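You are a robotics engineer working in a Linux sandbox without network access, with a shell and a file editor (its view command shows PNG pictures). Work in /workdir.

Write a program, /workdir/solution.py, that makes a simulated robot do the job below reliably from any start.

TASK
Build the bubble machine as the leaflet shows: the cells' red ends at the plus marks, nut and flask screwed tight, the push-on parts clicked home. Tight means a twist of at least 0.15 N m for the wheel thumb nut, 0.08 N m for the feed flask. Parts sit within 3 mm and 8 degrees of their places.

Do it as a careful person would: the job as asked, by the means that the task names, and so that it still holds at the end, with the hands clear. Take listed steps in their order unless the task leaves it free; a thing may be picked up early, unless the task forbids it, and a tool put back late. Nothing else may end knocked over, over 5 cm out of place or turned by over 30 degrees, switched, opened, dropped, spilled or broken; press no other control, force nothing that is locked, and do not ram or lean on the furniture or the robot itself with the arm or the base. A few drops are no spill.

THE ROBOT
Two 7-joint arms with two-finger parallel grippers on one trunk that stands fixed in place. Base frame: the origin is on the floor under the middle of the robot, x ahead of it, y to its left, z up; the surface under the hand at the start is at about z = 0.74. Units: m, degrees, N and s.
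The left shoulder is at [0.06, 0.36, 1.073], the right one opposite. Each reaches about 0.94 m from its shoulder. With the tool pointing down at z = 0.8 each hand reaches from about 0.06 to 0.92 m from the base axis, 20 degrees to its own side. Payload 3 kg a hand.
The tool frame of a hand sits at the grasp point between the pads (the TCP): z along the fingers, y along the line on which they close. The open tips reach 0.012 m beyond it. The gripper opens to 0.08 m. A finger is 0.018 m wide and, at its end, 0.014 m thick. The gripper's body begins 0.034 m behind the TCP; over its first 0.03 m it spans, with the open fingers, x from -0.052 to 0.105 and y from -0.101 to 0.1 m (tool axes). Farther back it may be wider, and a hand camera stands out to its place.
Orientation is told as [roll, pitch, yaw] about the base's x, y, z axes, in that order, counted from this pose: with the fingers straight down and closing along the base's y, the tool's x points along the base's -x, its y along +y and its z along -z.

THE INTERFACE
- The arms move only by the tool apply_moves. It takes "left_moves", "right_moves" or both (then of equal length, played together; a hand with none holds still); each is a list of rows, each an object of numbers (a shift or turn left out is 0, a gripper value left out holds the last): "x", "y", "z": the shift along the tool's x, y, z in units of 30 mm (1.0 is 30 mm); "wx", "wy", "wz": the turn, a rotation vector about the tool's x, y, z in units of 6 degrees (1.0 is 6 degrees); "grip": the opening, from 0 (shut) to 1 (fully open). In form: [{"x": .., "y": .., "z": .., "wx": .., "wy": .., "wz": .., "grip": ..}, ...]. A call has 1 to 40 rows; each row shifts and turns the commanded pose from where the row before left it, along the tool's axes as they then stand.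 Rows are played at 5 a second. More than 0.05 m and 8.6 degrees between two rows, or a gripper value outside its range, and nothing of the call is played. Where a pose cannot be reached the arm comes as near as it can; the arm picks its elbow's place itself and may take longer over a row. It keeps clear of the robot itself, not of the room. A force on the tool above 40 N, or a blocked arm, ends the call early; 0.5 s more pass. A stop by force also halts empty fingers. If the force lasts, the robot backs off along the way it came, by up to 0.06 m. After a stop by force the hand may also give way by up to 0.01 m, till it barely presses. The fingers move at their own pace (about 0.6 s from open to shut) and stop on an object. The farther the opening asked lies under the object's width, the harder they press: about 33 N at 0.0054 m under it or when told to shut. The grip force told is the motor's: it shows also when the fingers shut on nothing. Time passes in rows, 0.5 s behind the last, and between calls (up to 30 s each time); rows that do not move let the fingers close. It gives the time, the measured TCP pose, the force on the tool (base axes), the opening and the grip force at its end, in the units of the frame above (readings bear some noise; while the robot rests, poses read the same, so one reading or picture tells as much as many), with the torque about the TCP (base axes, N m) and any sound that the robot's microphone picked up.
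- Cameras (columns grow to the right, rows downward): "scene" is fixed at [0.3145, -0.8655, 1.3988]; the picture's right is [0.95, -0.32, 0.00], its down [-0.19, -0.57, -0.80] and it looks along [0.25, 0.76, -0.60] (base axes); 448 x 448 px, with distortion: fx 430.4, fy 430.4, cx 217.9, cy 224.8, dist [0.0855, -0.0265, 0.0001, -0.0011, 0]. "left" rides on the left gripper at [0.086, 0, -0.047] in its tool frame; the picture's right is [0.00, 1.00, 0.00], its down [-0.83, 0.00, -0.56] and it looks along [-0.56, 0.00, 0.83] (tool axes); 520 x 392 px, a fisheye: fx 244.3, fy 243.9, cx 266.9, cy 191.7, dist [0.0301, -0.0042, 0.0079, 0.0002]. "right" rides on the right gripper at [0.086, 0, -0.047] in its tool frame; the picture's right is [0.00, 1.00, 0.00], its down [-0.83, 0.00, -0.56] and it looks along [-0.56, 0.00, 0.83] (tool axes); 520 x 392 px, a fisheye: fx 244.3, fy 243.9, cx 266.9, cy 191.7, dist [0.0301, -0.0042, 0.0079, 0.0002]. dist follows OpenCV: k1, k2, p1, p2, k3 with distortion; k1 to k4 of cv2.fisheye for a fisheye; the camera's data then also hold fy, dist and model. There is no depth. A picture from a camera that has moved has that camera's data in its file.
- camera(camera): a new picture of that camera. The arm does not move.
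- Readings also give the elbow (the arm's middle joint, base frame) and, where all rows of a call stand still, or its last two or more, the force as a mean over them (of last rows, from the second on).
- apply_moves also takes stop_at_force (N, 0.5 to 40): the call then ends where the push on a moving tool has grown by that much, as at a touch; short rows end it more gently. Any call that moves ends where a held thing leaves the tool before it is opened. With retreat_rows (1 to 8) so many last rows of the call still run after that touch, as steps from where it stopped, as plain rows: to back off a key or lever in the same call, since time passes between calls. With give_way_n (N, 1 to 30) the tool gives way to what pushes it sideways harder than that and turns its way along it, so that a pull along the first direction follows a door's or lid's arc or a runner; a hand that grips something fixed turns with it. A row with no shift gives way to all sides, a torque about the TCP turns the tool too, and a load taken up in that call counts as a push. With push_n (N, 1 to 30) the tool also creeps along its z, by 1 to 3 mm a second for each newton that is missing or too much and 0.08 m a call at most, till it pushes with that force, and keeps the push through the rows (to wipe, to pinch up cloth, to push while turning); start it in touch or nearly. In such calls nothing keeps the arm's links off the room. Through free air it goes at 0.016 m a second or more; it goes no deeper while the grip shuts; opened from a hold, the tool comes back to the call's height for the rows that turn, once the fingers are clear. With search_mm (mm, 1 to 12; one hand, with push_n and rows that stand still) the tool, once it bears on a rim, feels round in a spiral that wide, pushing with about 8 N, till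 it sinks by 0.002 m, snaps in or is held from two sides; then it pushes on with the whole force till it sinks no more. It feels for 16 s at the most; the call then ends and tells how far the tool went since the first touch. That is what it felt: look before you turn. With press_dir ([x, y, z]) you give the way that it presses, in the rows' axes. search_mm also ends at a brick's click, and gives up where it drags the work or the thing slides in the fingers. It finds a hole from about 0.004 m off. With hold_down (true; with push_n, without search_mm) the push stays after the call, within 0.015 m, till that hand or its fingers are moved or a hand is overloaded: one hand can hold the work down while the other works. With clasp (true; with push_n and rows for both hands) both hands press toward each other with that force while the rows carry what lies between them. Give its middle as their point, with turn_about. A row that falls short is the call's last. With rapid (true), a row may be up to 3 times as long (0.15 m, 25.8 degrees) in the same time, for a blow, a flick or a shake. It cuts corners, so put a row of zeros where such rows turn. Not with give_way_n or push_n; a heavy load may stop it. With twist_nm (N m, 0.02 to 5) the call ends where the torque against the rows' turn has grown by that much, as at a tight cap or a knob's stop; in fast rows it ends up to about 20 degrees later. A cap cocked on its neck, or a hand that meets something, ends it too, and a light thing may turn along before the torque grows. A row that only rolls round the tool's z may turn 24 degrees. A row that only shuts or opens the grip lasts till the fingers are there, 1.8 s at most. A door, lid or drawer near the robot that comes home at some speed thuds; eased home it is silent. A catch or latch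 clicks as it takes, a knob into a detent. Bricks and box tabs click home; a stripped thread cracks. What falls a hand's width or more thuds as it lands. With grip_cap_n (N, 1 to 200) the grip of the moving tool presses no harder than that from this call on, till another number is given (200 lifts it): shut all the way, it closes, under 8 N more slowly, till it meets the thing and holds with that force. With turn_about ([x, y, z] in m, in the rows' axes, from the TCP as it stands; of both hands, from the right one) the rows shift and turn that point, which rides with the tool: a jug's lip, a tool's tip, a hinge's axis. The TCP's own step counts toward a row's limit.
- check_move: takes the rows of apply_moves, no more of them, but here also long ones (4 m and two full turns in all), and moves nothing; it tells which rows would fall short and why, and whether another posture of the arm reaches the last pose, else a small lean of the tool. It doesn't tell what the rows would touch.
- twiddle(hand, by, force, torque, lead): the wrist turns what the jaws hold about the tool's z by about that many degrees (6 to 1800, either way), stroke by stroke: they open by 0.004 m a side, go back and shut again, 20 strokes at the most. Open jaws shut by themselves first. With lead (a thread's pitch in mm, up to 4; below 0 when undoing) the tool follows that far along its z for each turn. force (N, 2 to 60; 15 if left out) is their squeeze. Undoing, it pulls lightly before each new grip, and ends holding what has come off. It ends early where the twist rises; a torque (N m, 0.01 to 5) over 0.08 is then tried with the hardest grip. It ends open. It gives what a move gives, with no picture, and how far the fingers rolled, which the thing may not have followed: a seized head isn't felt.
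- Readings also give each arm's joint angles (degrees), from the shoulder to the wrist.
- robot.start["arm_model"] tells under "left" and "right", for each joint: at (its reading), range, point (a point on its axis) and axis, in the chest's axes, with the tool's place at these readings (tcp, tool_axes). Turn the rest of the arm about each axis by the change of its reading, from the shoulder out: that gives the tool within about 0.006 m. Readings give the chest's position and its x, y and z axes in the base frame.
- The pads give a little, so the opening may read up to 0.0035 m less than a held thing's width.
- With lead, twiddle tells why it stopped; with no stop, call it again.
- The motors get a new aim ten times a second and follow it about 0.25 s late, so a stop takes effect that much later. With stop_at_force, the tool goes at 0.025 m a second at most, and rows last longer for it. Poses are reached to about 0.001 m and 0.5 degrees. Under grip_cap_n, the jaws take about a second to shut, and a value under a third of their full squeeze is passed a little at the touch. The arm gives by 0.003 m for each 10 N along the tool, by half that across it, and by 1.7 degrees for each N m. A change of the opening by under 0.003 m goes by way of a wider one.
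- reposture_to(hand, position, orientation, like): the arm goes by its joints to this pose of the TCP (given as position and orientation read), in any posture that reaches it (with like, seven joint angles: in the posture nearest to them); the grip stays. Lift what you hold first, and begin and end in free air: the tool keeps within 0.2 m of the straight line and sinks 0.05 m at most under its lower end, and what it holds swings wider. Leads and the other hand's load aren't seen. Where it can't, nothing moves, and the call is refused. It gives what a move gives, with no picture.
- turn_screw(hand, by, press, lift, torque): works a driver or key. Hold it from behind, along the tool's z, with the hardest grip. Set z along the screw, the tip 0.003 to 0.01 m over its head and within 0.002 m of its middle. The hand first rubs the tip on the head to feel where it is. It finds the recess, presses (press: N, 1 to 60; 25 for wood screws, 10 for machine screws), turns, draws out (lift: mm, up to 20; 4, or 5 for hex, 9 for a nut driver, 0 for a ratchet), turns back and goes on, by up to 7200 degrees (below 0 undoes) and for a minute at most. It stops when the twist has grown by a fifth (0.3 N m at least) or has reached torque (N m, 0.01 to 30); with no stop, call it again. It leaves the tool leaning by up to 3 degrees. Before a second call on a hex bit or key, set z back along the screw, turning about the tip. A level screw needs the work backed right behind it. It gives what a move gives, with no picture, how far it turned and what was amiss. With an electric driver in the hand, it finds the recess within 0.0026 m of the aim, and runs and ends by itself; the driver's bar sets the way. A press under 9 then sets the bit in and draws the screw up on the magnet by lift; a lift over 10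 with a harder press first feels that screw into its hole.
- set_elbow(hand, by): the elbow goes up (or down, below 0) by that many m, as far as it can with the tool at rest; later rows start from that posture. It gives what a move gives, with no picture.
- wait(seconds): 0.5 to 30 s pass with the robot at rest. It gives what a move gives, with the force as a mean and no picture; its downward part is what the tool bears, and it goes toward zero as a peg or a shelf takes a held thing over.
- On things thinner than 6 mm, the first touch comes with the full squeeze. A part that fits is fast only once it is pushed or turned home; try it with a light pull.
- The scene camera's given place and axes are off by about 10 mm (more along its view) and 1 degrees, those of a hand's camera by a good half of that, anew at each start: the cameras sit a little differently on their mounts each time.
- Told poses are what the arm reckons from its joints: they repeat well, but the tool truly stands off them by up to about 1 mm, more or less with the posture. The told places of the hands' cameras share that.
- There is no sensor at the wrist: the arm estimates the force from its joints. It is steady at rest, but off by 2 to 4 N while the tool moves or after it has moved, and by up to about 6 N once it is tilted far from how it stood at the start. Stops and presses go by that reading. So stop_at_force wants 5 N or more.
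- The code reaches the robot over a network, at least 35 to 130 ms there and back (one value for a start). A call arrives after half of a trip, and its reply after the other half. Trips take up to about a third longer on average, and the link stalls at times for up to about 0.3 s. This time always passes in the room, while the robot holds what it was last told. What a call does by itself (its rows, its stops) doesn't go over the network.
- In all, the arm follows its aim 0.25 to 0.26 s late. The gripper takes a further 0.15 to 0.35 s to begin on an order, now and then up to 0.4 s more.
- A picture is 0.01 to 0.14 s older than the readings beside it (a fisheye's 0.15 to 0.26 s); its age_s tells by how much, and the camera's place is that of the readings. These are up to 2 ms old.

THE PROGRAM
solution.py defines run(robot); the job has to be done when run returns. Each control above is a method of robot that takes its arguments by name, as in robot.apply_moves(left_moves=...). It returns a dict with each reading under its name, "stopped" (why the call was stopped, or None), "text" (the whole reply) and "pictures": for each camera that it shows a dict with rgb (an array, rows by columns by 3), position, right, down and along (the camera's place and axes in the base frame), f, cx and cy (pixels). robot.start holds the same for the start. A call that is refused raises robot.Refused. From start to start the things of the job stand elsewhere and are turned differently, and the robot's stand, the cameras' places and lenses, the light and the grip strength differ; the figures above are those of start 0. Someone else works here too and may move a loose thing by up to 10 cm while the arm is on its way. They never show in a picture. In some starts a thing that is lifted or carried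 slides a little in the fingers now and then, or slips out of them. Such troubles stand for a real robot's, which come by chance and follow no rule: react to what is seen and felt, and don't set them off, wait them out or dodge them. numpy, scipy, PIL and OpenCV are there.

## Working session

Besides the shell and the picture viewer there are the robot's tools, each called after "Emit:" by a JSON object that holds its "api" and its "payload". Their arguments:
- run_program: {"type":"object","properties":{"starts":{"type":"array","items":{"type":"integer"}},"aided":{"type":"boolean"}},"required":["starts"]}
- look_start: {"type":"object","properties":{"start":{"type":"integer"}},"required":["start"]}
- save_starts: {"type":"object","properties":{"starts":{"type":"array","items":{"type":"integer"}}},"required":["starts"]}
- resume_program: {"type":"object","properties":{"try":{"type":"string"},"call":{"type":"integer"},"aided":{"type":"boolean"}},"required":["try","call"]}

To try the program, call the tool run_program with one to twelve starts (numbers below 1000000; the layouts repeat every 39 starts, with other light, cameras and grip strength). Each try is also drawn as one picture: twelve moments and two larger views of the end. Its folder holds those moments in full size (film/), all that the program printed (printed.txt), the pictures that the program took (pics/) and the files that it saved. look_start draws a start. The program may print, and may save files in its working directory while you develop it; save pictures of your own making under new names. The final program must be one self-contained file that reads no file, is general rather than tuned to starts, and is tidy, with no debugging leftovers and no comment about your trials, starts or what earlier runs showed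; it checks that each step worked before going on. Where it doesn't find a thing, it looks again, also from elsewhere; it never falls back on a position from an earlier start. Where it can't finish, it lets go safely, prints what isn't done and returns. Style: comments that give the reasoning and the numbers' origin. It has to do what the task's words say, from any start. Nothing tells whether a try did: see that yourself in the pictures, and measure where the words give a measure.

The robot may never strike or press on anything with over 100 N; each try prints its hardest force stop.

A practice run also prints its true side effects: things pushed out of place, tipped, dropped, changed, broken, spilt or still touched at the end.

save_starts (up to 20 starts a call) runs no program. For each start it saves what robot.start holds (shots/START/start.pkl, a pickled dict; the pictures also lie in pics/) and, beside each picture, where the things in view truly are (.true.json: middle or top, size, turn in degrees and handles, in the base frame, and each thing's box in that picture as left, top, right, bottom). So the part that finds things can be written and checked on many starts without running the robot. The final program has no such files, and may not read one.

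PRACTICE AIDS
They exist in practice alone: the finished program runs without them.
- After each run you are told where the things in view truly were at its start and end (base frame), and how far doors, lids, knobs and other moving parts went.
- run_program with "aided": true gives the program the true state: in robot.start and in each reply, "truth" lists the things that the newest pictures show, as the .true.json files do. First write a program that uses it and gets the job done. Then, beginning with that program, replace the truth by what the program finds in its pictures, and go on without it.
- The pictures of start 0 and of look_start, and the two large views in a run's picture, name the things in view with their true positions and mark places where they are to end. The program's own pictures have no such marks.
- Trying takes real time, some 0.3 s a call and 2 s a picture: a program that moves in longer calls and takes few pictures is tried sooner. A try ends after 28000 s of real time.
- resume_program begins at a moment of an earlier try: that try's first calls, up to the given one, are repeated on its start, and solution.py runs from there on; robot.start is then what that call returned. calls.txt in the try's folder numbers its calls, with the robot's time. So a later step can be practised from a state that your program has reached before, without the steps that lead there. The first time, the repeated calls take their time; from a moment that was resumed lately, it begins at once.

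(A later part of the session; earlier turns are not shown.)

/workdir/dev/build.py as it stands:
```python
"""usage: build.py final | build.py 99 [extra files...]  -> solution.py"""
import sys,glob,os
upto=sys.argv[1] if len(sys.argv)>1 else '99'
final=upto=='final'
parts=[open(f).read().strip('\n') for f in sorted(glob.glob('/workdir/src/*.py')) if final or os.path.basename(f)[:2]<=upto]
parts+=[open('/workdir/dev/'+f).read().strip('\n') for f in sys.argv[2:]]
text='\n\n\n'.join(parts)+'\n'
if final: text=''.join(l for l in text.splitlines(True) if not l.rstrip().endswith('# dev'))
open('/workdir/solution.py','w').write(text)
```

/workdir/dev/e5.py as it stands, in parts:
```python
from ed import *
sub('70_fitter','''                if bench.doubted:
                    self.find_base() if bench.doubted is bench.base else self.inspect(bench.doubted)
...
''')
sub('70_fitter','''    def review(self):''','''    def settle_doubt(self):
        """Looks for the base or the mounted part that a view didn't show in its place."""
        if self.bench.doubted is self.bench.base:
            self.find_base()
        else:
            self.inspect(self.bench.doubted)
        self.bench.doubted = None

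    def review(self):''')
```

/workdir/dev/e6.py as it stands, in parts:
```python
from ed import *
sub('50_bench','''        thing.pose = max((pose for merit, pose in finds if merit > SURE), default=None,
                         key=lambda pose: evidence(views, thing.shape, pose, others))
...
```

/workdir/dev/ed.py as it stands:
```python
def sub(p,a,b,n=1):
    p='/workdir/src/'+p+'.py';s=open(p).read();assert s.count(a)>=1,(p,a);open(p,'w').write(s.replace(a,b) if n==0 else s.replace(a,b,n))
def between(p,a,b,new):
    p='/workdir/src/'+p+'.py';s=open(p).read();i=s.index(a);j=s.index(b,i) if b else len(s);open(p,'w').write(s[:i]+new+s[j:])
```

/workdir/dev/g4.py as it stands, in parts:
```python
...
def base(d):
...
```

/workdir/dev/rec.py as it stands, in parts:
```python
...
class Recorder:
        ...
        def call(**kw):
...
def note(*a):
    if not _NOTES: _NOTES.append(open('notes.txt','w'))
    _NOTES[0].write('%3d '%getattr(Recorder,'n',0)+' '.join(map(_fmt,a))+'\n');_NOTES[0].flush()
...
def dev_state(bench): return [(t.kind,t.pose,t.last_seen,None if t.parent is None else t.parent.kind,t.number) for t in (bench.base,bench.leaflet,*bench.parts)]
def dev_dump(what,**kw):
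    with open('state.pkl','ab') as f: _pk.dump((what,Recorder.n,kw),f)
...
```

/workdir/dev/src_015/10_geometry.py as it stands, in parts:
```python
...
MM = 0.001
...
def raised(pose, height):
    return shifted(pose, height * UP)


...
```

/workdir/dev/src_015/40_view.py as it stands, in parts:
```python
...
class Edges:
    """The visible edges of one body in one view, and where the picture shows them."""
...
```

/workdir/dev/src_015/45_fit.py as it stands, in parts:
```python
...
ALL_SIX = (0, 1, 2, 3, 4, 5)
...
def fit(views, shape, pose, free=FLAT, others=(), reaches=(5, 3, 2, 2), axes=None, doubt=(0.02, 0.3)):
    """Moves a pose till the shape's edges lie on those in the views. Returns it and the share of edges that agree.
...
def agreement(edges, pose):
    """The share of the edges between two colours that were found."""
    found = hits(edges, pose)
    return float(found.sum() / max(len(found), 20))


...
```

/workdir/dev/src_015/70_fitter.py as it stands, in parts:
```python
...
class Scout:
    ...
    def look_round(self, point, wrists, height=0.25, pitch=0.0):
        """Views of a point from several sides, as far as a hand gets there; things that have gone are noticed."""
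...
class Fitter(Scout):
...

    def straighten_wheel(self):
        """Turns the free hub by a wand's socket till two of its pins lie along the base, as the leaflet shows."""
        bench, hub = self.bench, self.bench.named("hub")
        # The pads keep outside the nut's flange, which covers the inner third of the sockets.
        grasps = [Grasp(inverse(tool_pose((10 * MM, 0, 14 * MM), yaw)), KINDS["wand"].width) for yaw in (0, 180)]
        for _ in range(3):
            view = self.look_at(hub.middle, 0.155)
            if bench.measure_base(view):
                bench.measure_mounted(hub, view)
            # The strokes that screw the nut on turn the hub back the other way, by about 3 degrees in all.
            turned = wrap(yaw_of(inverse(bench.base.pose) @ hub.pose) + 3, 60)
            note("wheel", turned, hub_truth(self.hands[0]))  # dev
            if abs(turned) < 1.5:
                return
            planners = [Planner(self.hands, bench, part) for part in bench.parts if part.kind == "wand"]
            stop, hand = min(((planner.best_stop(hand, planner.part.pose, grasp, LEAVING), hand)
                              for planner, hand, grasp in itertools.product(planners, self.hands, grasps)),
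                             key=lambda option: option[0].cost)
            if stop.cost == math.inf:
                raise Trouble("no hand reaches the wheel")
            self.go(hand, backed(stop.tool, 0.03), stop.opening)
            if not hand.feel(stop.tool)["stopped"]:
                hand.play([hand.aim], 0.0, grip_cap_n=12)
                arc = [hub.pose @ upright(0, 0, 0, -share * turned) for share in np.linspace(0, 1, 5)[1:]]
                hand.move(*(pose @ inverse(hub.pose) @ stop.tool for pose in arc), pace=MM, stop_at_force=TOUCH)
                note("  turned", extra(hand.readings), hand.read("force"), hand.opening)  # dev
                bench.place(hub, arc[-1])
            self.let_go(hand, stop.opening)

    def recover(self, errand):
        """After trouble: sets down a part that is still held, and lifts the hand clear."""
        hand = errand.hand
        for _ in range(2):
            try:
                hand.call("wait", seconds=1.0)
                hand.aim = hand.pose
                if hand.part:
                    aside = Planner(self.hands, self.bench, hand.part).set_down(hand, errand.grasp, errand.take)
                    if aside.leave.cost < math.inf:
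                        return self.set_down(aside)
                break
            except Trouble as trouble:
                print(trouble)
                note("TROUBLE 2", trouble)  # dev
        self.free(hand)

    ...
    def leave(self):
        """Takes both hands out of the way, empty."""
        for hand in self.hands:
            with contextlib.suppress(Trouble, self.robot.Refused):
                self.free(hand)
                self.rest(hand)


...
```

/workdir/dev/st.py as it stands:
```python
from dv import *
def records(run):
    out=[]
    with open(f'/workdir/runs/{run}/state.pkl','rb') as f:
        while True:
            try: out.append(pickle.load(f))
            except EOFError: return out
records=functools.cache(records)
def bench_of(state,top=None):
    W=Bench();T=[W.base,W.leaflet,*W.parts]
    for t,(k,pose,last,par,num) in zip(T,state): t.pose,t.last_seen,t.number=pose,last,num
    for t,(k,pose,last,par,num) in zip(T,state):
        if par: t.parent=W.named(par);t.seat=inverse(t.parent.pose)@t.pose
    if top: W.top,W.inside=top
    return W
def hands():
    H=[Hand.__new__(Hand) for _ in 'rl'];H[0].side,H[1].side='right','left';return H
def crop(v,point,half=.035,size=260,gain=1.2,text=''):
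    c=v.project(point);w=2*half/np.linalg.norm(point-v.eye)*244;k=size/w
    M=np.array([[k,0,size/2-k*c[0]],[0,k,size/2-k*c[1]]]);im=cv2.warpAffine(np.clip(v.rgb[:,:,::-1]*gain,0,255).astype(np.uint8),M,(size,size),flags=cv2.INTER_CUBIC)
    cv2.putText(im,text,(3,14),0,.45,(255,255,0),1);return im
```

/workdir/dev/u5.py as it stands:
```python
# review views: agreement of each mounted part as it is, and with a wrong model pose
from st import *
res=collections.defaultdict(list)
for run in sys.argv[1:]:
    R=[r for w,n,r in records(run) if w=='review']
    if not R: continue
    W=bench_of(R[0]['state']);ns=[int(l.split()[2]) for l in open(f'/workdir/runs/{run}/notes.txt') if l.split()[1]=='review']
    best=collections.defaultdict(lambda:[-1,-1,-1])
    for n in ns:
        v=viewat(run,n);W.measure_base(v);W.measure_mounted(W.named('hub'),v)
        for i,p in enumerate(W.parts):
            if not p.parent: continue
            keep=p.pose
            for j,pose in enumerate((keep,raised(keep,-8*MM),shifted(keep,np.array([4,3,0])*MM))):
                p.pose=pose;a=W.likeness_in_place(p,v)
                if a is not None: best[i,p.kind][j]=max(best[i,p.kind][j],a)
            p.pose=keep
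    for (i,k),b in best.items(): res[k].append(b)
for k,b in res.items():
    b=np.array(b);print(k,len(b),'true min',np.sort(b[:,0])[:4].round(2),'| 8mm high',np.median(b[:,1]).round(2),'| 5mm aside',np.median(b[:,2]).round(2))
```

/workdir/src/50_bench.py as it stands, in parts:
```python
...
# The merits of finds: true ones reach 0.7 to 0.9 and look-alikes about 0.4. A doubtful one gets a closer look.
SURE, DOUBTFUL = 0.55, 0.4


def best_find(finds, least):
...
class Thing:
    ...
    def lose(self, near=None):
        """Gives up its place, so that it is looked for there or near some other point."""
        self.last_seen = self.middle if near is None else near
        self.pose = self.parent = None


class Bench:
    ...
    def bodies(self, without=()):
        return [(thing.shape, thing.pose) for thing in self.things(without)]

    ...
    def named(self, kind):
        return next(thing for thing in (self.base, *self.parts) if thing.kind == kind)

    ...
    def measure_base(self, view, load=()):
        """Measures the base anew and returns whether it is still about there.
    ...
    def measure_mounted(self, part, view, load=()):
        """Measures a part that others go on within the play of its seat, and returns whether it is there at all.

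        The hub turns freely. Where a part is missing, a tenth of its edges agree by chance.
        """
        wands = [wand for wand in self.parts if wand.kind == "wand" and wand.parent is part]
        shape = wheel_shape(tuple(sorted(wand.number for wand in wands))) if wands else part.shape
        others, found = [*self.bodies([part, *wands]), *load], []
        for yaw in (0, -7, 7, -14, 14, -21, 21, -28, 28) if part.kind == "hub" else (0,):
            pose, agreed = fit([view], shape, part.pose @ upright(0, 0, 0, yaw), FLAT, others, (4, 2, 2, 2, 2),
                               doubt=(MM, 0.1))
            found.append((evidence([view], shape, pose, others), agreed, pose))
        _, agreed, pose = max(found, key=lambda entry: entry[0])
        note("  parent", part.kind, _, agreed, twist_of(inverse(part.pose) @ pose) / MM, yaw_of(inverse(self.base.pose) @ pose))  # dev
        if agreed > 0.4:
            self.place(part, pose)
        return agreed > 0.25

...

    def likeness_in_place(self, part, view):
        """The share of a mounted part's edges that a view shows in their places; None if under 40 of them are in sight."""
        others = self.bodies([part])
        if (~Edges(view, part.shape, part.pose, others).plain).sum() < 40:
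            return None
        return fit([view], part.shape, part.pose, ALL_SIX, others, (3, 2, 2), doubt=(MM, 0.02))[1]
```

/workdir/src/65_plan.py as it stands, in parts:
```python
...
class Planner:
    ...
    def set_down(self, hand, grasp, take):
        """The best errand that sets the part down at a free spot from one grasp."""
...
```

```bash
cd /workdir/dev && cat > /tmp/e1.py <<'EOF'
from ed import *
between('70_fitter','    def review(self):','    def straighten_wheel','''    def review(self):
        """Looks over the finished machine from three sides, and returns the parts that are missing from their seats."""
        bench, best = self.bench, {}
        dev_dump("review", state=dev_state(bench))  # dev
        for view in self.look_round(raised(bench.base.pose, 0.05)[:3, 3], (-110, 0, 110), 0.2):
            note("review", view.n)  # dev
            if bench.measure_base(view):
                bench.measure_mounted(bench.named("hub"), view)
                for part in bench.parts:
                    if part.parent and (agreed := bench.agreement(part, view)) is not None:
                        best[part] = max(agreed, best.get(part, 0))
        note("review shares", *(f"{part.kind}:{agreed:.2f}" for part, agreed in best.items()))  # dev
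        return [part for part, agreed in best.items() if agreed < PRESENT]

''')
between('50_bench','    def likeness_in_place',None,'''    def agreement(self, part, view):
        """The share of a mounted part's edges that a view shows in their places; None if under 40 are in sight."""
        others = self.bodies([part])
        if (~Edges(view, part.shape, part.pose, others).plain).sum() < 40:
            return None
        return fit([view], part.shape, part.pose, ALL_SIX, others, (3, 2, 2), doubt=(MM, 0.02))[1]
''')
sub('50_bench','''SURE, DOUBTFUL = 0.55, 0.4
''','''SURE, DOUBTFUL = 0.55, 0.4
PRESENT = 0.25          # the share of a mounted part's edges that must agree; by chance a tenth of them do
''')
sub('50_bench','''        The hub turns freely. Where a part is missing, a tenth of its edges agree by chance.
        """''','''        The hub turns freely, so it is tried at several turns.
        """''')
sub('50_bench','return agreed > 0.25','return agreed > PRESENT')
sub('70_fitter','''        hand = errand.hand
        for _ in range(2):
            try:
                hand.call("wait", seconds=1.0)''','''        hand = errand.hand
        for _ in range(2):
            try:
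                hand.call("wait", seconds=1.0)''')
sub('70_fitter','''                    if aside.leave.cost < math.inf:
                        return self.set_down(aside)
''','''                    if aside.leave.cost < math.inf:
                        self.set_down(aside)
                        if not self.bench.doubted:      # the fault may be in how it was thought to lie
                            aside.part.lose()
                        return
''')
EOF
python /tmp/e1.py; sed -i 's/likeness_in_place/agreement/' u5.py; cd ..; grep -n "def set_down" -A22 src/65_plan.py; grep -n "def lose" -A5 src/50_bench.py; python dev/build.py final; python dev/lint.py | grep -v shadows; python -c "import solution"
```

```text
270:    def set_down(self, hand, grasp, take):
271-        """The best errand that sets the part down at a free spot from one grasp."""
272-        sequels, best = self.sequels(grasp.rest), Stop(math.inf, take.tool)
273-        least = min([DEAD_END, *(more for more, _, _ in sequels)])
274-        for (cost, (x, y, _)), yaw in itertools.product(self.spots(hand), range(0, 360, 30)):
275-            place = upright(x, y, 0, yaw)
276-            leave = self.rate(hand, place @ grasp.released @ inverse(grasp.hold), grasp.width, LEAVING)
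277-            if not leave.blockers and leave.cost + cost + least < best.cost:
278-                leave.cost += cost + min([DEAD_END, *(more + one.strain(place @ tool) for more, one, tool in sequels)])
279-                best = min(best, leave, key=lambda stop: stop.cost)
280-        return Errand(hand, self.part, grasp, take, best)
281-
282-    def relays(self, count=4):
283-        """The errands that set the part down elsewhere, from each hand's best few grasps that aren't alike."""
284-        for hand in self.hands:
285-            takes = []
286-            for grasp in relay_grasps(self.part.kind):
287-                if len(takes) >= count and takes[count - 1][0].cost < grasp.cost + 2:
288-                    break
289-                take = self.best_stop(hand, self.part.pose, grasp, TAKING)
290-                if take.cost < math.inf:
291-                    take.cost += grasp.cost + (180 - lean_of(take.tool)) / 25 + DEAD_END * bool(self.caught)
292-                    alike = [entry for entry in takes if gap(entry[0].tool, take.tool)[1] < 12]
50:    def lose(self, near=None):
51-        """Gives up its place, so that it is looked for there or near some other point."""
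52-        self.last_seen = self.middle if near is None else near
53-        self.pose = self.parent = None
54-
55-
line 1351 123
unused def likeness_in_place
2431 linesTraceback (most recent call last):
  File "/tmp/e1.py", line 1, in <module>
    from ed import *
ModuleNotFoundError: No module named 'ed'
```

```bash
cd /workdir/dev && PYTHONPATH=/workdir/dev python /tmp/e1.py; cd ..; python dev/build.py final; python dev/lint.py | grep -v shadows; python -c "import solution"; grep -n "def recover" -A24 src/70_fitter.py
```

```text
2435 lines
430:    def recover(self, errand):
431-        """After trouble: sets down a part that is still held, and lifts the hand clear."""
432-        hand = errand.hand
433-        for _ in range(2):
434-            try:
435-                hand.call("wait", seconds=1.0)
436-                hand.aim = hand.pose
437-                if hand.part:
438-                    aside = Planner(self.hands, self.bench, hand.part).set_down(hand, errand.grasp, errand.take)
439-                    if aside.leave.cost < math.inf:
440-                        self.set_down(aside)
441-                        if not self.bench.doubted:      # the fault may be in how it was thought to lie
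442-                            aside.part.lose()
443-                        return
444-                break
445-            except Trouble as trouble:
446-                print(trouble)
447-                note("TROUBLE 2", trouble)  # dev
448-        self.free(hand)
449-
450-    def free(self, hand):
451-        """Lifts a hand clear. What is still between its fingers is first set down on whatever is below."""
452-        hand.aim = hand.pose
453-        if hand.opening > 1 and hand.read("grasp_force") > 5:
454-            if hand.part:
```

```bash
cd /workdir && (nohup python dev/u4.py 0 > /tmp/u4_0.txt 2>&1 &) ; (nohup python dev/u4.py 1 > /tmp/u4_1.txt 2>&1 &) ; sed -n 1,420p solution.py
```

```text
"""Builds the bubble machine as its leaflet shows, with two arms that each carry a camera.

All things are modelled as boxes and turned pieces. A part is found by its paint, and measured by fitting the edges of
its model to pictures of the hand cameras, which are first calibrated on the machine's base.

Each step of the leaflet is then planned from where things lie at that time. The part is looked at, gripped, measured in
the fingers over its seat, slid home by feel, clicked in or screwed tight, and looked at again. A part that lies badly
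or in the way is first set down elsewhere, and one that has been moved or dropped is looked for.

Poses are 4 x 4 matrices in the robot's base frame. Lengths are in m and angles in degrees, unless told otherwise.
"""

import collections
import contextlib
import dataclasses
import functools
import itertools
import math

import cv2
import numpy as np
from scipy.ndimage import gaussian_filter
from scipy.spatial import KDTree
from scipy.spatial.transform import Rotation


# ---------------------------------------------------------------- geometry

MM = 0.001
UP = np.array([0.0, 0.0, 1.0])
HAND_DOWN = np.diag([-1.0, 1.0, -1.0])      # the tool's axes at roll = pitch = yaw = 0


def frame(at=(0, 0, 0), axes=None):
    """A pose as a 4 x 4 matrix."""
    pose = np.eye(4)
    pose[:3, 3] = at
    if axes is not None:
        pose[:3, :3] = axes
    return pose


def turn(axis, degrees):
    """The rotation by so many degrees about "x", "y" or "z"."""
    i = "xyz".index(axis)
    j, k = (i + 1) % 3, (i + 2) % 3
    c, s = math.cos(math.radians(degrees)), math.sin(math.radians(degrees))
    matrix = np.eye(3)
    matrix[j, j], matrix[j, k], matrix[k, j], matrix[k, k] = c, -s, s, c
    return matrix


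def upright(x, y, z, yaw=0.0):
    """A pose that is turned only about the vertical."""
    return frame((x, y, z), turn("z", yaw))


def inverse(pose):
    return frame(-pose[:3, :3].T @ pose[:3, 3], pose[:3, :3].T)


def carry(pose, points):
    """Points given in the frame of a pose, told in the frame outside it."""
    return np.asarray(points) @ pose[:3, :3].T + pose[:3, 3]


def shifted(pose, by):
    return frame(pose[:3, 3] + by, pose[:3, :3])


def raised(pose, height):
    return shifted(pose, height * UP)


def nudge(step):
    """The pose for six numbers: a shift and a rotation vector."""
    return frame(step[:3], Rotation.from_rotvec(step[3:6]).as_matrix())


def twist_of(pose):
    """The six numbers for a pose: the reverse of nudge."""
    return np.r_[pose[:3, 3], Rotation.from_matrix(pose[:3, :3]).as_rotvec()]


def gap(a, b):
    """How far two poses are apart: metres and degrees."""
    cosine = (np.trace(a[:3, :3].T @ b[:3, :3]) - 1) / 2
    return float(np.linalg.norm(a[:3, 3] - b[:3, 3])), math.degrees(math.acos(min(1.0, max(-1.0, cosine))))


def yaw_of(pose):
    return math.degrees(math.atan2(pose[1, 0], pose[0, 0]))


def lean_of(pose):
    """The angle between a pose's z and the vertical: 0 for an upright part, 180 for a hand that points down."""
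    return math.degrees(math.acos(min(1.0, max(-1.0, pose[2, 2]))))


def wrap(degrees, period=360.0):
    """An angle brought to within half a period of zero."""
    return (degrees + period / 2) % period - period / 2


def unit(vectors):
    vectors = np.asarray(vectors, float)
    return vectors / np.maximum(np.linalg.norm(vectors, axis=-1, keepdims=True), 1e-12)


# ---------------------------------------------------------------- shapes

def block(paint, x, y, z, yaw=0.0, roll=0.0):
    """A box, given by its (low, high) spans in mm; it rolls about its own middle and yaws about the origin."""
    spans = np.array([x, y, z], float) * MM
    return dict(paint=paint, half=(spans[:, 1] - spans[:, 0]) / 2,
                middle=turn("z", yaw) @ spans.mean(axis=1), axes=turn("z", yaw) @ turn("x", roll))


def lathe(paint, outline, x=0.0, y=0.0):
    """A turned piece: a closed outline of (radius, height) in mm about an upright axis through x, y."""
    return dict(paint=paint, outline=np.array(outline, float) * MM, axis=np.array([x, y, 0.0]) * MM)


def rod(paint, radius, low, high, x=0.0, y=0.0):
    return lathe(paint, [(0, low), (radius, low), (radius, high), (0, high)], x, y)


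def tube(paint, bore, radius, low, high, x=0.0, y=0.0):
    return lathe(paint, [(bore, low), (radius, low), (radius, high), (bore, high)], x, y)


def square_tube(paint, inner, outer, low, high, x=0.0, y=0.0):
    """Four walls; inner and outer are the half widths along x and y."""
    z = (low, high)
    return ([block(paint, sorted((x + s * inner[0], x + s * outer[0])), (y - outer[1], y + outer[1]), z)
             for s in (-1, 1)]
            + [block(paint, (x - inner[0], x + inner[0]), sorted((y + s * inner[1], y + s * outer[1])), z)
               for s in (-1, 1)])


class Shape:
    """A rigid thing made of boxes and turned pieces: it can be hit by rays and lists its edges."""

    EDGE_STEP = 1.5 * MM        # about 3 px in a close look, so that neighbouring samples are independent

    def __init__(self, *pieces):
        self.boxes = [p for p in pieces if "half" in p]
        self.lathes = [p for p in pieces if "outline" in p]
        # A band is one side of an outline, swept about its axis: x, y, r0, z0, r1, z1.
        bands, self.band_paints = [], []
        for piece in self.lathes:
            for a, b in zip(piece["outline"], np.roll(piece["outline"], -1, axis=0)):
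                if a[0] > 0 or b[0] > 0:
                    bands.append([*piece["axis"][:2], *a, *b])
                    self.band_paints.append(piece["paint"])
        self.bands = np.array(bands).reshape(-1, 6)
        self.paints = [p["paint"] for p in self.boxes] + self.band_paints
        self.crease_points, self.crease_ways = self._creases()
        self.low, self.high = self.crease_points.min(axis=0), self.crease_points.max(axis=0)
        self.middle = (self.low + self.high) / 2
        self.radius = float(np.linalg.norm(self.crease_points - self.middle, axis=1).max()) + MM

    def _spread(self, length):
        """Even shares of an edge's length, two at the least."""
        count = max(2, int(length / self.EDGE_STEP + 0.37))
        return (np.arange(count) + 0.5) / count

    def _creases(self):
        """Points along the edges of the boxes and the rims of the turned pieces, and the directions there."""
        points, ways = [], []
        for box in self.boxes:
            for i in range(3):
                along = 2 * self._spread(2 * box["half"][i]) - 1
                for signs in itertools.product((-1, 1), repeat=2):
                    local = np.tile(np.insert(np.array(signs, float), i, 0), (len(along), 1))
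                    local[:, i] = along
                    points.append(box["middle"] + (local * box["half"]) @ box["axes"].T)
                    ways.append(np.tile(box["axes"][:, i], (len(along), 1)))
        for piece in self.lathes:
            for radius, z in piece["outline"]:
                if radius > 0:
                    a = 2 * np.pi * self._spread(2 * np.pi * radius)
                    points.append(piece["axis"] + np.c_[radius * np.cos(a), radius * np.sin(a), np.full(len(a), z)])
                    ways.append(np.c_[-np.sin(a), np.cos(a), np.zeros(len(a))])
        return np.concatenate(points), np.concatenate(ways)

    def skin(self):
        """Points all over the surface, close enough that no finger fits between them."""
        step = max(5 * MM, self.radius / 22)

        def line(low, high):
            return np.linspace(low, high, math.ceil(abs(high - low) / step) + 1)

        points = []
        for box in self.boxes:
            grid = np.stack(np.meshgrid(*(line(-half, half) for half in box["half"])), axis=-1).reshape(-1, 3)
            points.append(box["middle"] + grid[(abs(grid) == box["half"]).any(axis=1)] @ box["axes"].T)
        for x, y, r0, z0, r1, z1 in self.bands:
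            for share in line(0, math.hypot(r1 - r0, z1 - z0))[:-1] / math.hypot(r1 - r0, z1 - z0):
                radius, z = r0 + share * (r1 - r0), z0 + share * (z1 - z0)
                a = np.linspace(0, 2 * np.pi, 4 * math.ceil(radius / (2.5 * MM)) + 2)[:-1]
                points.append(np.c_[x + radius * np.cos(a), y + radius * np.sin(a), np.full(len(a), z)])
        return np.concatenate(points)

    def edges(self, eye):
        """Points and directions of all creases, and of the round sides' outlines as seen from the eye."""
        points, ways = [self.crease_points], [self.crease_ways]
        for x, y, r0, z0, r1, z1 in self.bands:
            if abs(z1 - z0) < MM:
                continue
            away = math.hypot(eye[0] - x, eye[1] - y)
            radius_at_eye = r0 + (r1 - r0) * (eye[2] - z0) / (z1 - z0)
            if away <= abs(radius_at_eye):
                continue
            share = self._spread(abs(z1 - z0))[:, None]
            for side in (-1, 1):
                a = math.atan2(eye[1] - y, eye[0] - x) + side * math.acos(radius_at_eye / away)
                start = np.array([x + r0 * math.cos(a), y + r0 * math.sin(a), z0])
                end = np.array([x + r1 * math.cos(a), y + r1 * math.sin(a), z1])
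                points.append(start + share * (end - start))
                ways.append(np.tile(unit(end - start), (len(share), 1)))
        return np.concatenate(points), np.concatenate(ways)

    def cast(self, pose, eye, rays):
        """For unit rays from the eye to the shape at a pose: how far the first hit is, the piece hit, its normal."""
        eye, rays = carry(inverse(pose), eye), rays @ pose[:3, :3]
        depth, piece, normal = np.full(len(rays), np.inf), np.full(len(rays), -1), np.zeros((len(rays), 3))

        def aimed_at(middle, radius):
            to = middle - eye
            return np.flatnonzero(rays @ to >= math.sqrt(to @ to - radius ** 2) if to @ to > radius ** 2
                                  else np.ones(len(rays), bool))

        def keep(which, t, index, normals):
            nearer = (t > 0) & (t < depth[which])
            depth[which[nearer]], piece[which[nearer]], normal[which[nearer]] = t[nearer], index, normals[nearer]

        with np.errstate(divide="ignore", invalid="ignore"):
            # A ray is inside a box where it is between all three pairs of faces.
            for index, box in enumerate(self.boxes):
                which = aimed_at(box["middle"], np.linalg.norm(box["half"]))
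                if len(which):
                    start, way = (eye - box["middle"]) @ box["axes"], rays[which] @ box["axes"]
                    a, b = (-box["half"] - start) / way, (box["half"] - start) / way
                    enter, leave = np.minimum(a, b), np.maximum(a, b).min(axis=1)
                    keep(which, np.where(enter.max(axis=1) < leave, enter.max(axis=1), -1), index,
                         box["axes"].T[enter.argmax(axis=1)])
            # A band is a flat ring, or else a piece of a cone, which a ray meets at the roots of a quadratic.
            for index, (x, y, r0, z0, r1, z1) in enumerate(self.bands, len(self.boxes)):
                which = aimed_at(np.array([x, y, (z0 + z1) / 2]), math.hypot(max(r0, r1), (z1 - z0) / 2))
                if not len(which):
                    continue
                start, way = eye - (x, y, z0), rays[which]
                if z0 == z1:
                    t = -start[2] / way[:, 2]
                    r = np.hypot(start[0] + t * way[:, 0], start[1] + t * way[:, 1])
                    keep(which, np.where((r - r0) * (r - r1) <= 0, t, -1), index, np.tile(UP, (len(which), 1)))
                    continue
                slope = (r1 - r0) / (z1 - z0)
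                r = r0 + slope * start[2]
                a = way[:, 0] ** 2 + way[:, 1] ** 2 - (slope * way[:, 2]) ** 2
                b = way[:, :2] @ start[:2] - r * slope * way[:, 2]
                root = np.sqrt(b * b - a * (start[:2] @ start[:2] - r * r))
                for t in ((-b - root) / a, (-b + root) / a):
                    hit = start + t[:, None] * way
                    keep(which, np.where(hit[:, 2] * (hit[:, 2] - (z1 - z0)) <= 0, t, -1), index,
                         unit(np.c_[unit(hit[:, :2]), np.full(len(t), -slope)]))
        if {"mirror", "steel"} <= set(self.paints):
            # Bright metal shows the table where it turns a ray downward; elsewhere it shows the room, like any steel.
            upward = (rays - 2 * (rays * normal).sum(axis=1, keepdims=True) * normal) @ pose[2, :3] > 0
            piece[upward & (piece >= 0) & (np.array(self.paints)[piece] == "mirror")] = self.paints.index("steel")
        return depth, piece, normal @ pose[:3, :3].T


# ---------------------------------------------------------------- paints

# Colours as the logarithm of red, green and blue over those of the table top, read off the parts' upper faces; then
# by how much a face may be darker and lighter than that.
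PAINTS = {
    "table": (0.0, 0.0, 0.0, 1.0, 0.6),
    "black": (-0.53, -0.64, -0.5, 1.0, 0.25),
    "blue": (-0.98, -0.47, 0.22, 1.2, 0.35),
    "green": (-0.45, 0.1, -0.31, 0.65, 0.35),
    "grey": (-0.08, -0.18, -0.01, 0.9, 0.35),
    "mirror": (-0.42, -0.44, -0.42, 0.5, 0.2),        # bright metal that shows the table
    "olive": (-0.15, 0.14, -0.41, 0.95, 0.3),
    "orange": (0.43, -0.31, -0.87, 0.8, 0.4),
    "pink": (0.46, -0.12, 0.19, 0.95, 0.3),
    "purple": (-0.02, -0.48, 0.35, 0.8, 0.3),
    "red": (0.45, -0.8, -0.79, 0.85, 0.45),
    "sheen": (-0.53, -0.64, -0.5, 1.0, 0.65),         # a smooth black face, which may catch a lamp
    "sky": (0.32, 0.41, 0.73, 0.5, 0.3),
    "steel": (0.14, 0.04, 0.2, 0.6, 0.8),
    "teal": (-1.0, -0.15, -0.03, 1.2, 0.35),
    "white": (0.62, 0.48, 0.59, 0.65, 0.45),
    "wood": (0.3, -0.08, -0.32, 1.0, 0.35),
    "yellow": (0.58, 0.28, -0.9, 0.75, 0.4),
}


# ---------------------------------------------------------------- the kit
# Sizes are in mm, measured by fitting these models to close pictures; rounded corners make some look a little under
# size. A part's frame sits in the middle of its underside, or under its socket. The base's x runs toward the post;
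# the wheel's row and the cells' row lie along it.

DECK = 20.0                                 # the top of the base's plate
WHEEL_ROW, CELL_ROW = 25.1, -42.8
MOTOR_AT, GEARBOX_AT, DISH_AT, POST_AT, KNOB_AT = -86.6, -11.5, 63.5, 115.5, -109.6
CELLS_AT = (-44.7, 21.5)
PIN_CIRCLE = 32.0                           # the radius on which the hub's six pins stand
RACK_TOP = 6.0
CUP_AT = POST_AT - DISH_AT                  # the arm reaches from the post to over the wick


def base_shape(plate_only=False):
    """The base: its plate, the post with its peg, the parts' sockets, and the cells' holders with their marks."""
    top = 19.2
    pieces = [block("purple", (-133, 133), (-69.4, 69.4), (3.5, top))]
    if plate_only:
        return Shape(*pieces)
    pieces += [block("purple", (POST_AT - 7.9, POST_AT + 7.9), (WHEEL_ROW - 7.9, WHEEL_ROW + 7.9), (top, 91.4)),
               block("purple", (POST_AT - 4, POST_AT + 4), (WHEEL_ROW - 4, WHEEL_ROW + 4), (91.4, 104)),
               tube("purple", 12.9, 15.8, top, 31.2, MOTOR_AT, WHEEL_ROW),
               tube("purple", 21, 24.55, top, 27.2, MOTOR_AT, WHEEL_ROW),
               tube("purple", 27.1, 29.45, top, 25.2, DISH_AT, WHEEL_ROW),
               *square_tube("purple", (18.6, 12.6), (21.35, 15.35), top, 31, GEARBOX_AT, WHEEL_ROW),
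               rod("steel", 3, top, 31.3, KNOB_AT, CELL_ROW)]
    ink = (top, top + 0.1)
    for x in CELLS_AT:
        pieces.append(block("white", (x + 16.8, x + 19.2), (-68.5, -58.5), ink))        # the upright of the plus
        for s in (-1, 1):
            pieces.append(block("white", (x + s * 18 - 5, x + s * 18 + 5), (-64.7, -62.3), ink))
            pieces.append(block("purple", sorted((x + s * 26, x + s * 28.3)), (CELL_ROW - 12.45, CELL_ROW + 12.45),
                                (top, 31.4)))
            pieces += [block("purple", sorted((x + s * 17, x + s * 23)),
                             sorted((CELL_ROW + t * 7.85, CELL_ROW + t * 10.15)), (top, 26.6)) for t in (-1, 1)]
    return Shape(*pieces)


def bossed_disc(paint, bore, radius, thickness, boss, height):
    """A disc with a boss on top and a bore through both."""
    return lathe(paint, [(bore, 0), (radius, 0), (radius, thickness), (boss, thickness), (boss, height),
                         (bore, height)])


SHAPES = {
    "base": base_shape(),
    "plate": base_shape(plate_only=True),
    "cell": Shape(rod("green", 6.8, 0, 38.7), rod("red", 6.8, 38.7, 48.6), rod("mirror", 2.6, 48.6, 50)),
    "knob": Shape(lathe("black", [(0, 11.5), (3.5, 11.5), (3.5, 0), (10.5, 0), (10.5, 11.3), (11, 11.8), (11, 16.4),
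                                  (9.6, 18), (0, 18)]), rod("sheen", 9.6, 18, 18.05)),
    "cover": Shape(*square_tube("white", (62.8, 13.3), (65.3, 15.8), 0.4, 17.9),
                   block("white", (-65.3, 65.3), (-15.8, 15.8), (17.9, 19.9))),
    "gearbox": Shape(block("yellow", (-18.1, 18.1), (-12.05, 12.05), (0.5, 39.7)), rod("white", 9.1, 39.7, 57.8),
                     rod("mirror", 4, 57.8, 75.8), rod("mirror", 3, 75.8, 91)),
    "motor": Shape(rod("black", 12, 1.2, 4.8), rod("mirror", 11.6, 0.4, 1.2), rod("mirror", 12, 4.8, 25.2),
                   rod("steel", 2, 25.2, 38)),
    "fan": Shape(rod("orange", 7.6, 0, 23.5),
                 *[block("orange", (7, 22), (-7.5, 7.5), (5.8, 6.4), yaw=72 * k, roll=29.6) for k in range(5)]),
    "dish": Shape(lathe("blue", [(0, 0.8), (26.1, 0.8), (26.1, 25.7), (23.1, 25.7), (23.1, 4), (17.3, 4), (17.3, 13.3),
                                 (13.5, 13.3), (13.5, 4), (0, 4)])),
    # The duct's inside looks teal from either end, as if it had a floor halfway; the grille's ring marks its top.
    "duct": Shape(tube("teal", 25.5, 28.5, 0.3, 55.7), rod("teal", 25.5, 27, 29), tube("teal", 12, 14, 53.7, 55.7)),
    "wick": Shape(rod("olive", 13, 1.7, 51.6)),
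    "hub": Shape(bossed_disc("white", 4.1, 41.05, 3.5, 10.9, 17.8),
                 *[block("white", (PIN_CIRCLE - 3.05, PIN_CIRCLE + 3.05), (-3.05, 3.05), (3.5, 15.7), yaw=60 * k)
                   for k in range(6)]),
    "wand": Shape(*square_tube("pink", (3.4, 3.4), (7, 7), 0, 13.9), block("pink", (7, 26.9), (-2.9, 2.9), (0, 3.2)),
                  tube("pink", 12, 16.8, 0, 3.1, 43.4)),
    "nut": Shape(bossed_disc("red", 2.5, 29.65, 2.05, 13.55, 16.85)),
    "arm": Shape(*square_tube("grey", (4.4, 4.4), (8.9, 8.9), 0, 15.8), block("grey", (8.9, 38), (-5.8, 5.8), (0, 7.7)),
                 lathe("grey", [(2, 0), (14.7, 0), (14.7, 16), (10.5, 16), (10.5, 4), (2, 4)], CUP_AT)),
    # The label goes only part of the way round, so it is left out.
    "flask": Shape(rod("yellow", 9, 0, 15.3),
                   lathe("sky", [(0, 15.3), (10, 15.3), (15, 21), (17, 24), (17, 58.5), (15.5, 60), (0, 60)])),
    "stand": Shape(block("wood", (-28, 28), (-28, 28), (0, 18))),
    "rack": Shape(block("wood", (-40, 40), (-35, 35), (0, RACK_TOP)),
                  *[block("wood", (x - 1.5, x + 1.5), (y - 3, y + 3), (RACK_TOP, 10))
                    for x in (-32, -14, 14, 32) for y in (-20, 20)]),
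    # An A3 sheet that leans back by 24 degrees; its frame sits under the middle of its foot, with y to the back.
    "leaflet": Shape(block("white", (-217.5, 217.5), (62, 64), (-13.4, 296.6), roll=-24)),
}


@functools.cache
def wheel_shape(pins):
    """The hub with wands on some of its pins. Their sockets show its turn; their rings have too much play for that."""
    pieces = [piece for pin in pins for piece in (
        block("pink", (PIN_CIRCLE - 7, PIN_CIRCLE + 7), (-7, 7), (3.5, 17.4), yaw=60 * pin),
        block("pink", (PIN_CIRCLE + 7, PIN_CIRCLE + 17), (-2.9, 2.9), (3.2, 6.4), yaw=60 * pin))]
    return Shape(*SHAPES["hub"].boxes, *SHAPES["hub"].lathes, *pieces)


@functools.cache
def gripper_shape(opening):
    """The gripper in the tool's frame, at an opening in mm, a little larger than pictures and touch show it."""
    pieces = [block("white", (-23, 23), (-104, 104), (-66, -34)), block("white", (-32, 32), (-104, 104), (-105, -66)),
              block("black", (-53, -28), (-17, 17), (-80, -44))]
    for s in (-1, 1):
        for paint, half, inner, outer, z in (("black", 9.5, 0, 14.5, (-10, 12)), ("white", 10, 4, 19, (-10, -2)),
                                             ("white", 11, 4, 27, (-34, -10))):
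            y = sorted((s * (opening / 2 + inner), s * (opening / 2 + outer)))
            pieces.append(block(paint, (-half, half), y, z))
    return Shape(*pieces)


def fingertip_shape(opening):
    """The faces of the fingertips that the camera sees: a black pad on a white backing, at an opening in mm."""
    return Shape(*[block(paint, (8, 9), sorted((s * (opening / 2 + inner), s * (opening / 2 + outer))), (-9, 9.8))
                   for s in (-1, 1) for paint, inner, outer in (("black", 0, 9.8), ("white", 9.8, 14.3))])


# ---------------------------------------------------------------- the parts and the leaflet's steps

@dataclasses.dataclass(frozen=True)
class Kind:
    """What the robot knows of one sort of part. Lengths are in mm, in the part's frame."""

    name: str
```

```bash
cd /workdir && cat src/60_hand.py
```

```text
# ---------------------------------------------------------------- hands

SHOULDERS = {"left": np.array([0.06, 0.36, 1.073]), "right": np.array([0.06, -0.36, 1.073])}
SIDES = {"left": 1.0, "right": -1.0}
FULL_OPENING = 80.0                     # mm
ROW_SHIFT, ROW_TURN = 0.03, 6.0         # the units of a row
BRISK, STEADY, GENTLE = 0.045, 0.02, 0.005      # metres a row; the limit is 0.05
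TOUCH = 7.0                             # N: safely over the 4 N by which the force reading wanders in motion
# By the arm's model: the lengths from shoulder to elbow and on to the wrist, how far the last joint lies beside the
# wrist, and where it lies in the tool's frame.
UPPER_ARM, FOREARM, WRIST_OFFSET, LAST_JOINT = 0.3266, 0.3928, 0.088, (0, 0, -0.21)
FOLDED = 0.226                          # the wrist's least distance from the shoulder: 5 degrees off the elbow's stop


def tool_pose(at, yaw, pitch=0.0):
    """The tool at a point, turned by yaw; a pitch above 0 raises the camera's side."""
    return frame(at, turn("z", yaw) @ turn("y", pitch) @ HAND_DOWN)


def backed(tool, distance):
    """A tool's pose drawn back along its fingers."""
    return tool @ frame((0, 0, -distance))


def split_turn(axes):
    """A tool's axes as a yaw and the rotation vector, in the room's axes, of the tilt that follows it."""
    _, _, z, w = Rotation.from_matrix(axes @ HAND_DOWN).as_quat()
    yaw = math.degrees(2 * math.atan2(z, w))
    return yaw, Rotation.from_matrix(axes @ HAND_DOWN @ turn("z", -yaw)).as_rotvec()


class Trouble(Exception):
    """A step that didn't work."""


class Hand:
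    """One arm with its gripper and camera. Openings are in mm."""

    def __init__(self, robot, side, readings):
        self.robot, self.side, self.readings = robot, side, readings
        self.lens = Lens(robot.start["pictures"][side])
        self.rest = tool_pose((0.36, 0.56 * SIDES[side], 1.06), 0)      # high up and out of the other hand's way
        self.aim = self.pose            # rows count from the pose last commanded, not from the one reached
        self.part = None                # what it holds,
        self.hold = None                # that part's pose in the tool's frame,
        self.width = 0.0                # and the opening at which the fingers stopped on it

    def read(self, name):
        return np.array(self.readings[f"{self.side}_{name}"], float)

    @property
    def pose(self):
        axes = Rotation.from_euler("xyz", self.read("orientation"), degrees=True).as_matrix()
        return frame(self.read("position"), axes @ HAND_DOWN)

    @property
    def opening(self):
        return float(self.read("gripper_width")) / MM

    @property
    def load(self):
        """What it holds, as a list of bodies."""
        return [(self.part.shape, self.pose @ self.hold)] if self.part else []

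    def easy_yaw(self, point):
        """The tool's yaw at a point with the last joint in the middle of its range of -209 to 119 degrees."""
        out = point[:2] - SHOULDERS[self.side][:2]
        return math.degrees(math.atan2(out[1], out[0])) - 45 * SIDES[self.side]

    def wrist_turn(self, pose):
        """How far the last joint is from the middle of its range at a pose, with the elbow up."""
        return wrap(split_turn(pose[:3, :3])[0] - self.easy_yaw(pose[:3, 3]))

    def posture(self, pose):
        """The seven joint angles at a pose with the elbow on top, and the wrist's distance from the shoulder."""
        mirror = np.array([1, -SIDES[self.side], 1])
        out, along = (carry(pose, LAST_JOINT) - SHOULDERS[self.side]) * mirror, pose[:3, 2] * mirror
        forearm = out
        for _ in range(3):          # the offset lies in the plane of forearm and tool, so the two settle together
            wrist = out - WRIST_OFFSET * unit(forearm - (forearm @ along) * along)
            span = math.hypot(*wrist)
            upper, lower = (math.degrees(math.acos(wrist[2] / span) + sign * math.acos(
                min(1.0, max(-1.0, (own ** 2 + span ** 2 - other ** 2) / (2 * own * span)))))
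                for sign, own, other in ((-1, UPPER_ARM, FOREARM), (1, FOREARM, UPPER_ARM)))
            # Both links are cranked at the elbow, by 14.6 and 12.1 degrees.
            swing, upper, lower = math.degrees(math.atan2(wrist[1], wrist[0])), upper - 14.6, lower + 12.1
            axes = turn("z", swing) @ turn("y", lower)
            forearm = axes[:, 2]
        x, y, z = along @ axes
        twist, bend = math.degrees(math.atan2(y, x)), math.degrees(math.atan2(math.hypot(x, y), z))
        x, y, _ = (pose[:3, 1] * mirror * mirror[1]) @ axes @ turn("z", twist) @ turn("y", bend)
        roll = wrap(math.degrees(math.atan2(-x, y)) + 45) - 45
        return np.array([swing, upper, 0, lower - upper, twist, bend, roll]), span

    def leeway(self, pose):
        """How far a pose may shift outward and inward before the arm is at a limit, in m; and the last joint's turn.

        Inward the arm folds up, or the forearm comes into line with the tool, where a tilt would spin the wrist round;
        an upright tool passes that by. A degree counts as 2 mm, and a bend to the side for less than one downward.
        """
        (*_, twist, bend, roll), span = self.posture(pose)
        bend *= math.cos(math.radians(twist)) + 0.6 * abs(math.sin(math.radians(twist)))
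        bend += 2 * max(0, lean_of(pose) - 160)
        return UPPER_ARM + FOREARM - span, min(span - FOLDED, 2 * MM * bend), abs(roll + 45)

    def strain(self, pose):
        """A cost that grows toward the limits of arm and wrist at a pose and on the way in, and is endless beyond."""
        # Far over on the other side it would meet the other arm, even with that at rest. The last joint may turn by
        # 164 degrees either way, of which 12 are kept to spare.
        across = max(0, *(-SIDES[self.side] * carry(pose, np.array([(0, 0, 0), LAST_JOINT]))[:, 1]))
        if across > 0.34:
            return math.inf
        *slacks, roll = self.leeway(pose)
        if min(slacks) < 8 * MM or roll > 152:
            return math.inf
        slack, roll = min(*slacks, *self.leeway(backed(pose, 0.05))[:2]), max(roll, abs(self.wrist_turn(pose)))
        if slack < 8 * MM or roll > 152:
            return math.inf
        return (0.02 / slack) ** 2 + (roll / 110) ** 4 + (across / 0.22) ** 4

    def within_reach(self, pose, spare=0.03):
        """The pose, shifted level toward the shoulder or away from it as far as need be."""
        step = 5 * MM * unit((pose[:3, 3] - SHOULDERS[self.side]) * (1, 1, 0))
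        for _ in range(60):
            outward, inward, _ = self.leeway(pose)
            if min(outward, inward) > spare or inward < spare < outward < spare + 5 * MM:
                break
            pose = shifted(pose, -step if outward < spare else step)
        return pose

    def path(self, line, pace, spin=8.0, ease=True):
        """Poses a row apart along a line of poses; the yaw goes the way round that the wrist allows.

        A row shifts by pace and turns by spin at the most (its limit is 8.6 degrees); with ease, the first and last
        rows are shorter.
        """
        values = np.array([[*pose[:3, 3], self.easy_yaw(pose[:3, 3]) + self.wrist_turn(pose),
                            *split_turn(pose[:3, :3])[1]] for pose in line])
        changes = np.diff(values, axis=0)
        small = np.array([gap(a, b)[1] < 12 for a, b in itertools.pairwise(line)])
        changes[small, 3] = wrap(changes[small, 3])
        values[1:] = values[0] + np.cumsum(changes, axis=0)
        angles = abs(changes[:, 3]) + np.degrees(np.linalg.norm(changes[:, 4:], axis=1))
        marks = np.r_[0, np.cumsum(np.maximum(np.linalg.norm(changes[:, :3], axis=1) / pace, angles / spin))]
        count = max(1, math.ceil(marks[-1]))
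        steps = np.ones(count) if count < 3 or not ease else np.r_[0.5, np.ones(count - 1), 0.6, 0.25]
        times = np.cumsum(steps) / steps.sum() * marks[-1]
        rows = np.transpose([np.interp(times, marks, column) for column in values.T])
        return [frame(v[:3], Rotation.from_rotvec(v[4:]).as_matrix() @ turn("z", v[3]) @ HAND_DOWN) for v in rows]

    def call(self, name, **arguments):
        """Calls one of the robot's controls, notes the readings, and checks that a held part is still there."""
        before = self.pose[:3, 3]
        reply = getattr(self.robot, name)(**arguments)
        self.readings.update(reply)
        if self.part and (self.opening < 0.7 * self.width or "left the tool" in reply["text"]):
            part, self.part, back = self.part, None, before - self.pose[:3, 3]
            # The fingers take a moment to shut and the arm to stop, so it fell a little way back.
            part.lose(self.pose[:3, 3] + unit(back) * min(0.1, np.linalg.norm(back)))
            raise Trouble(f"{part} slipped out of the fingers")
        return reply

    def play(self, poses, opening=None, **options):
        """Plays poses as rows, 40 to a call, and returns the last reply."""
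        scale = np.repeat([ROW_SHIFT, math.radians(ROW_TURN)], 3)
        for first in range(0, len(poses), 40):
            batch = poses[first:first + 40]
            rows = [dict(zip(("x", "y", "z", "wx", "wy", "wz"), map(float, twist_of(inverse(a) @ b) / scale)))
                    for a, b in zip([self.aim, *batch], batch)]
            if opening is not None:
                rows[0]["grip"] = float(np.clip(opening / FULL_OPENING, 0, 1))
            reply = self.call("apply_moves", **{self.side + "_moves": rows}, **options)
            off, turned = gap(batch[-1], self.pose)
            # The arm lands within 0.3 mm of its aim, so half of a small miss is taken for an error in the aim.
            share = 1.0 if reply["stopped"] or "push_n" in options or off > MM or turned > 1 else 0.5
            self.aim = batch[-1] @ nudge(share * twist_of(inverse(batch[-1]) @ self.pose))
            if reply["stopped"] or off > 0.01:
                break
        return reply

    def move(self, *legs, pace=BRISK, opening=None, **options):
        """Moves along legs, each a pose or a line of poses, and eases off at the end of each."""
        poses = [self.aim]
        for leg in legs:
            poses += self.path([poses[-1], *np.reshape(leg, (-1, 4, 4))], pace)
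        return self.play(poses[1:], opening, **options)

    def feel(self, goal):
        """Moves slowly toward a pose till it touches something."""
        return self.move(goal, pace=GENTLE, stop_at_force=TOUCH)

    def press(self, force, **options):
        """Pushes straight down with a force for a second, or as long as a search takes."""
        way = [float(value) for value in -self.aim[2, :3]]
        return self.play([self.aim] * 5, push_n=force, press_dir=way, **options)

    def raise_elbow(self):
        """The elbow sags sideways over many moves, which uses up the last joint's range; this puts it back on top."""
        shoulder = SHOULDERS[self.side]
        aside = np.cross(unit((carry(self.pose, LAST_JOINT) - shoulder) * (1, 1, 0)), self.read("elbow") - shoulder)[2]
        if abs(aside) > 0.09:
            before = self.pose  # dev
            self.call("set_elbow", hand=self.side, by=0.3)
            self.aim = self.pose
            note("  elbow", self.side, aside, np.cross(unit((carry(self.pose, LAST_JOINT) - shoulder) * (1, 1, 0)), self.read("elbow") - shoulder)[2], gap(before, self.pose)[0] / MM)  # dev

    def awry(self):
        """By how many degrees a joint has wound away from the posture with the elbow on top."""
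        return abs(self.read("joint angles") - self.posture(self.pose)[0]).max()

    def untangle(self):
        """Takes the arm up to its rest, as far as it gets, and there by its joints to the usual posture."""
        self.move(self.within_reach(raised(self.aim, max(0, self.rest[2, 3] - self.aim[2, 3]))), self.rest)
        note("  UNTANGLE", self.side, self.read("joint angles"), self.pose[:3, 3] / MM)  # dev
        with contextlib.suppress(self.robot.Refused):
            self.call("reposture_to", hand=self.side, position=self.rest[:3, 3].tolist(), orientation=[0, 0, 0],
                      like=self.posture(self.rest)[0].tolist())
        self.aim = self.pose
        note("    now", self.read("joint angles"), self.pose[:3, 3] / MM)  # dev

    def unwind(self):
        """Rolls the tool back from the end of the last joint's range, where screwing leaves it."""
        wound = SIDES[self.side] * (self.read("joint angles")[6] + 45)
        rolls = np.arange(8, abs(wound) - 70, 8)
        if len(rolls):
            self.play([self.aim @ upright(0, 0, 0, math.copysign(roll, wound)) for roll in rolls])

    def look(self):
        """A picture from where the hand stands. It may be 0.26 s old, so the hand first rests."""
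        self.call("wait", seconds=0.5)
        picture = self.robot.camera(camera=self.side)["pictures"][self.side]
        return View(picture, self.lens, self.pose, self.opening * MM)
```

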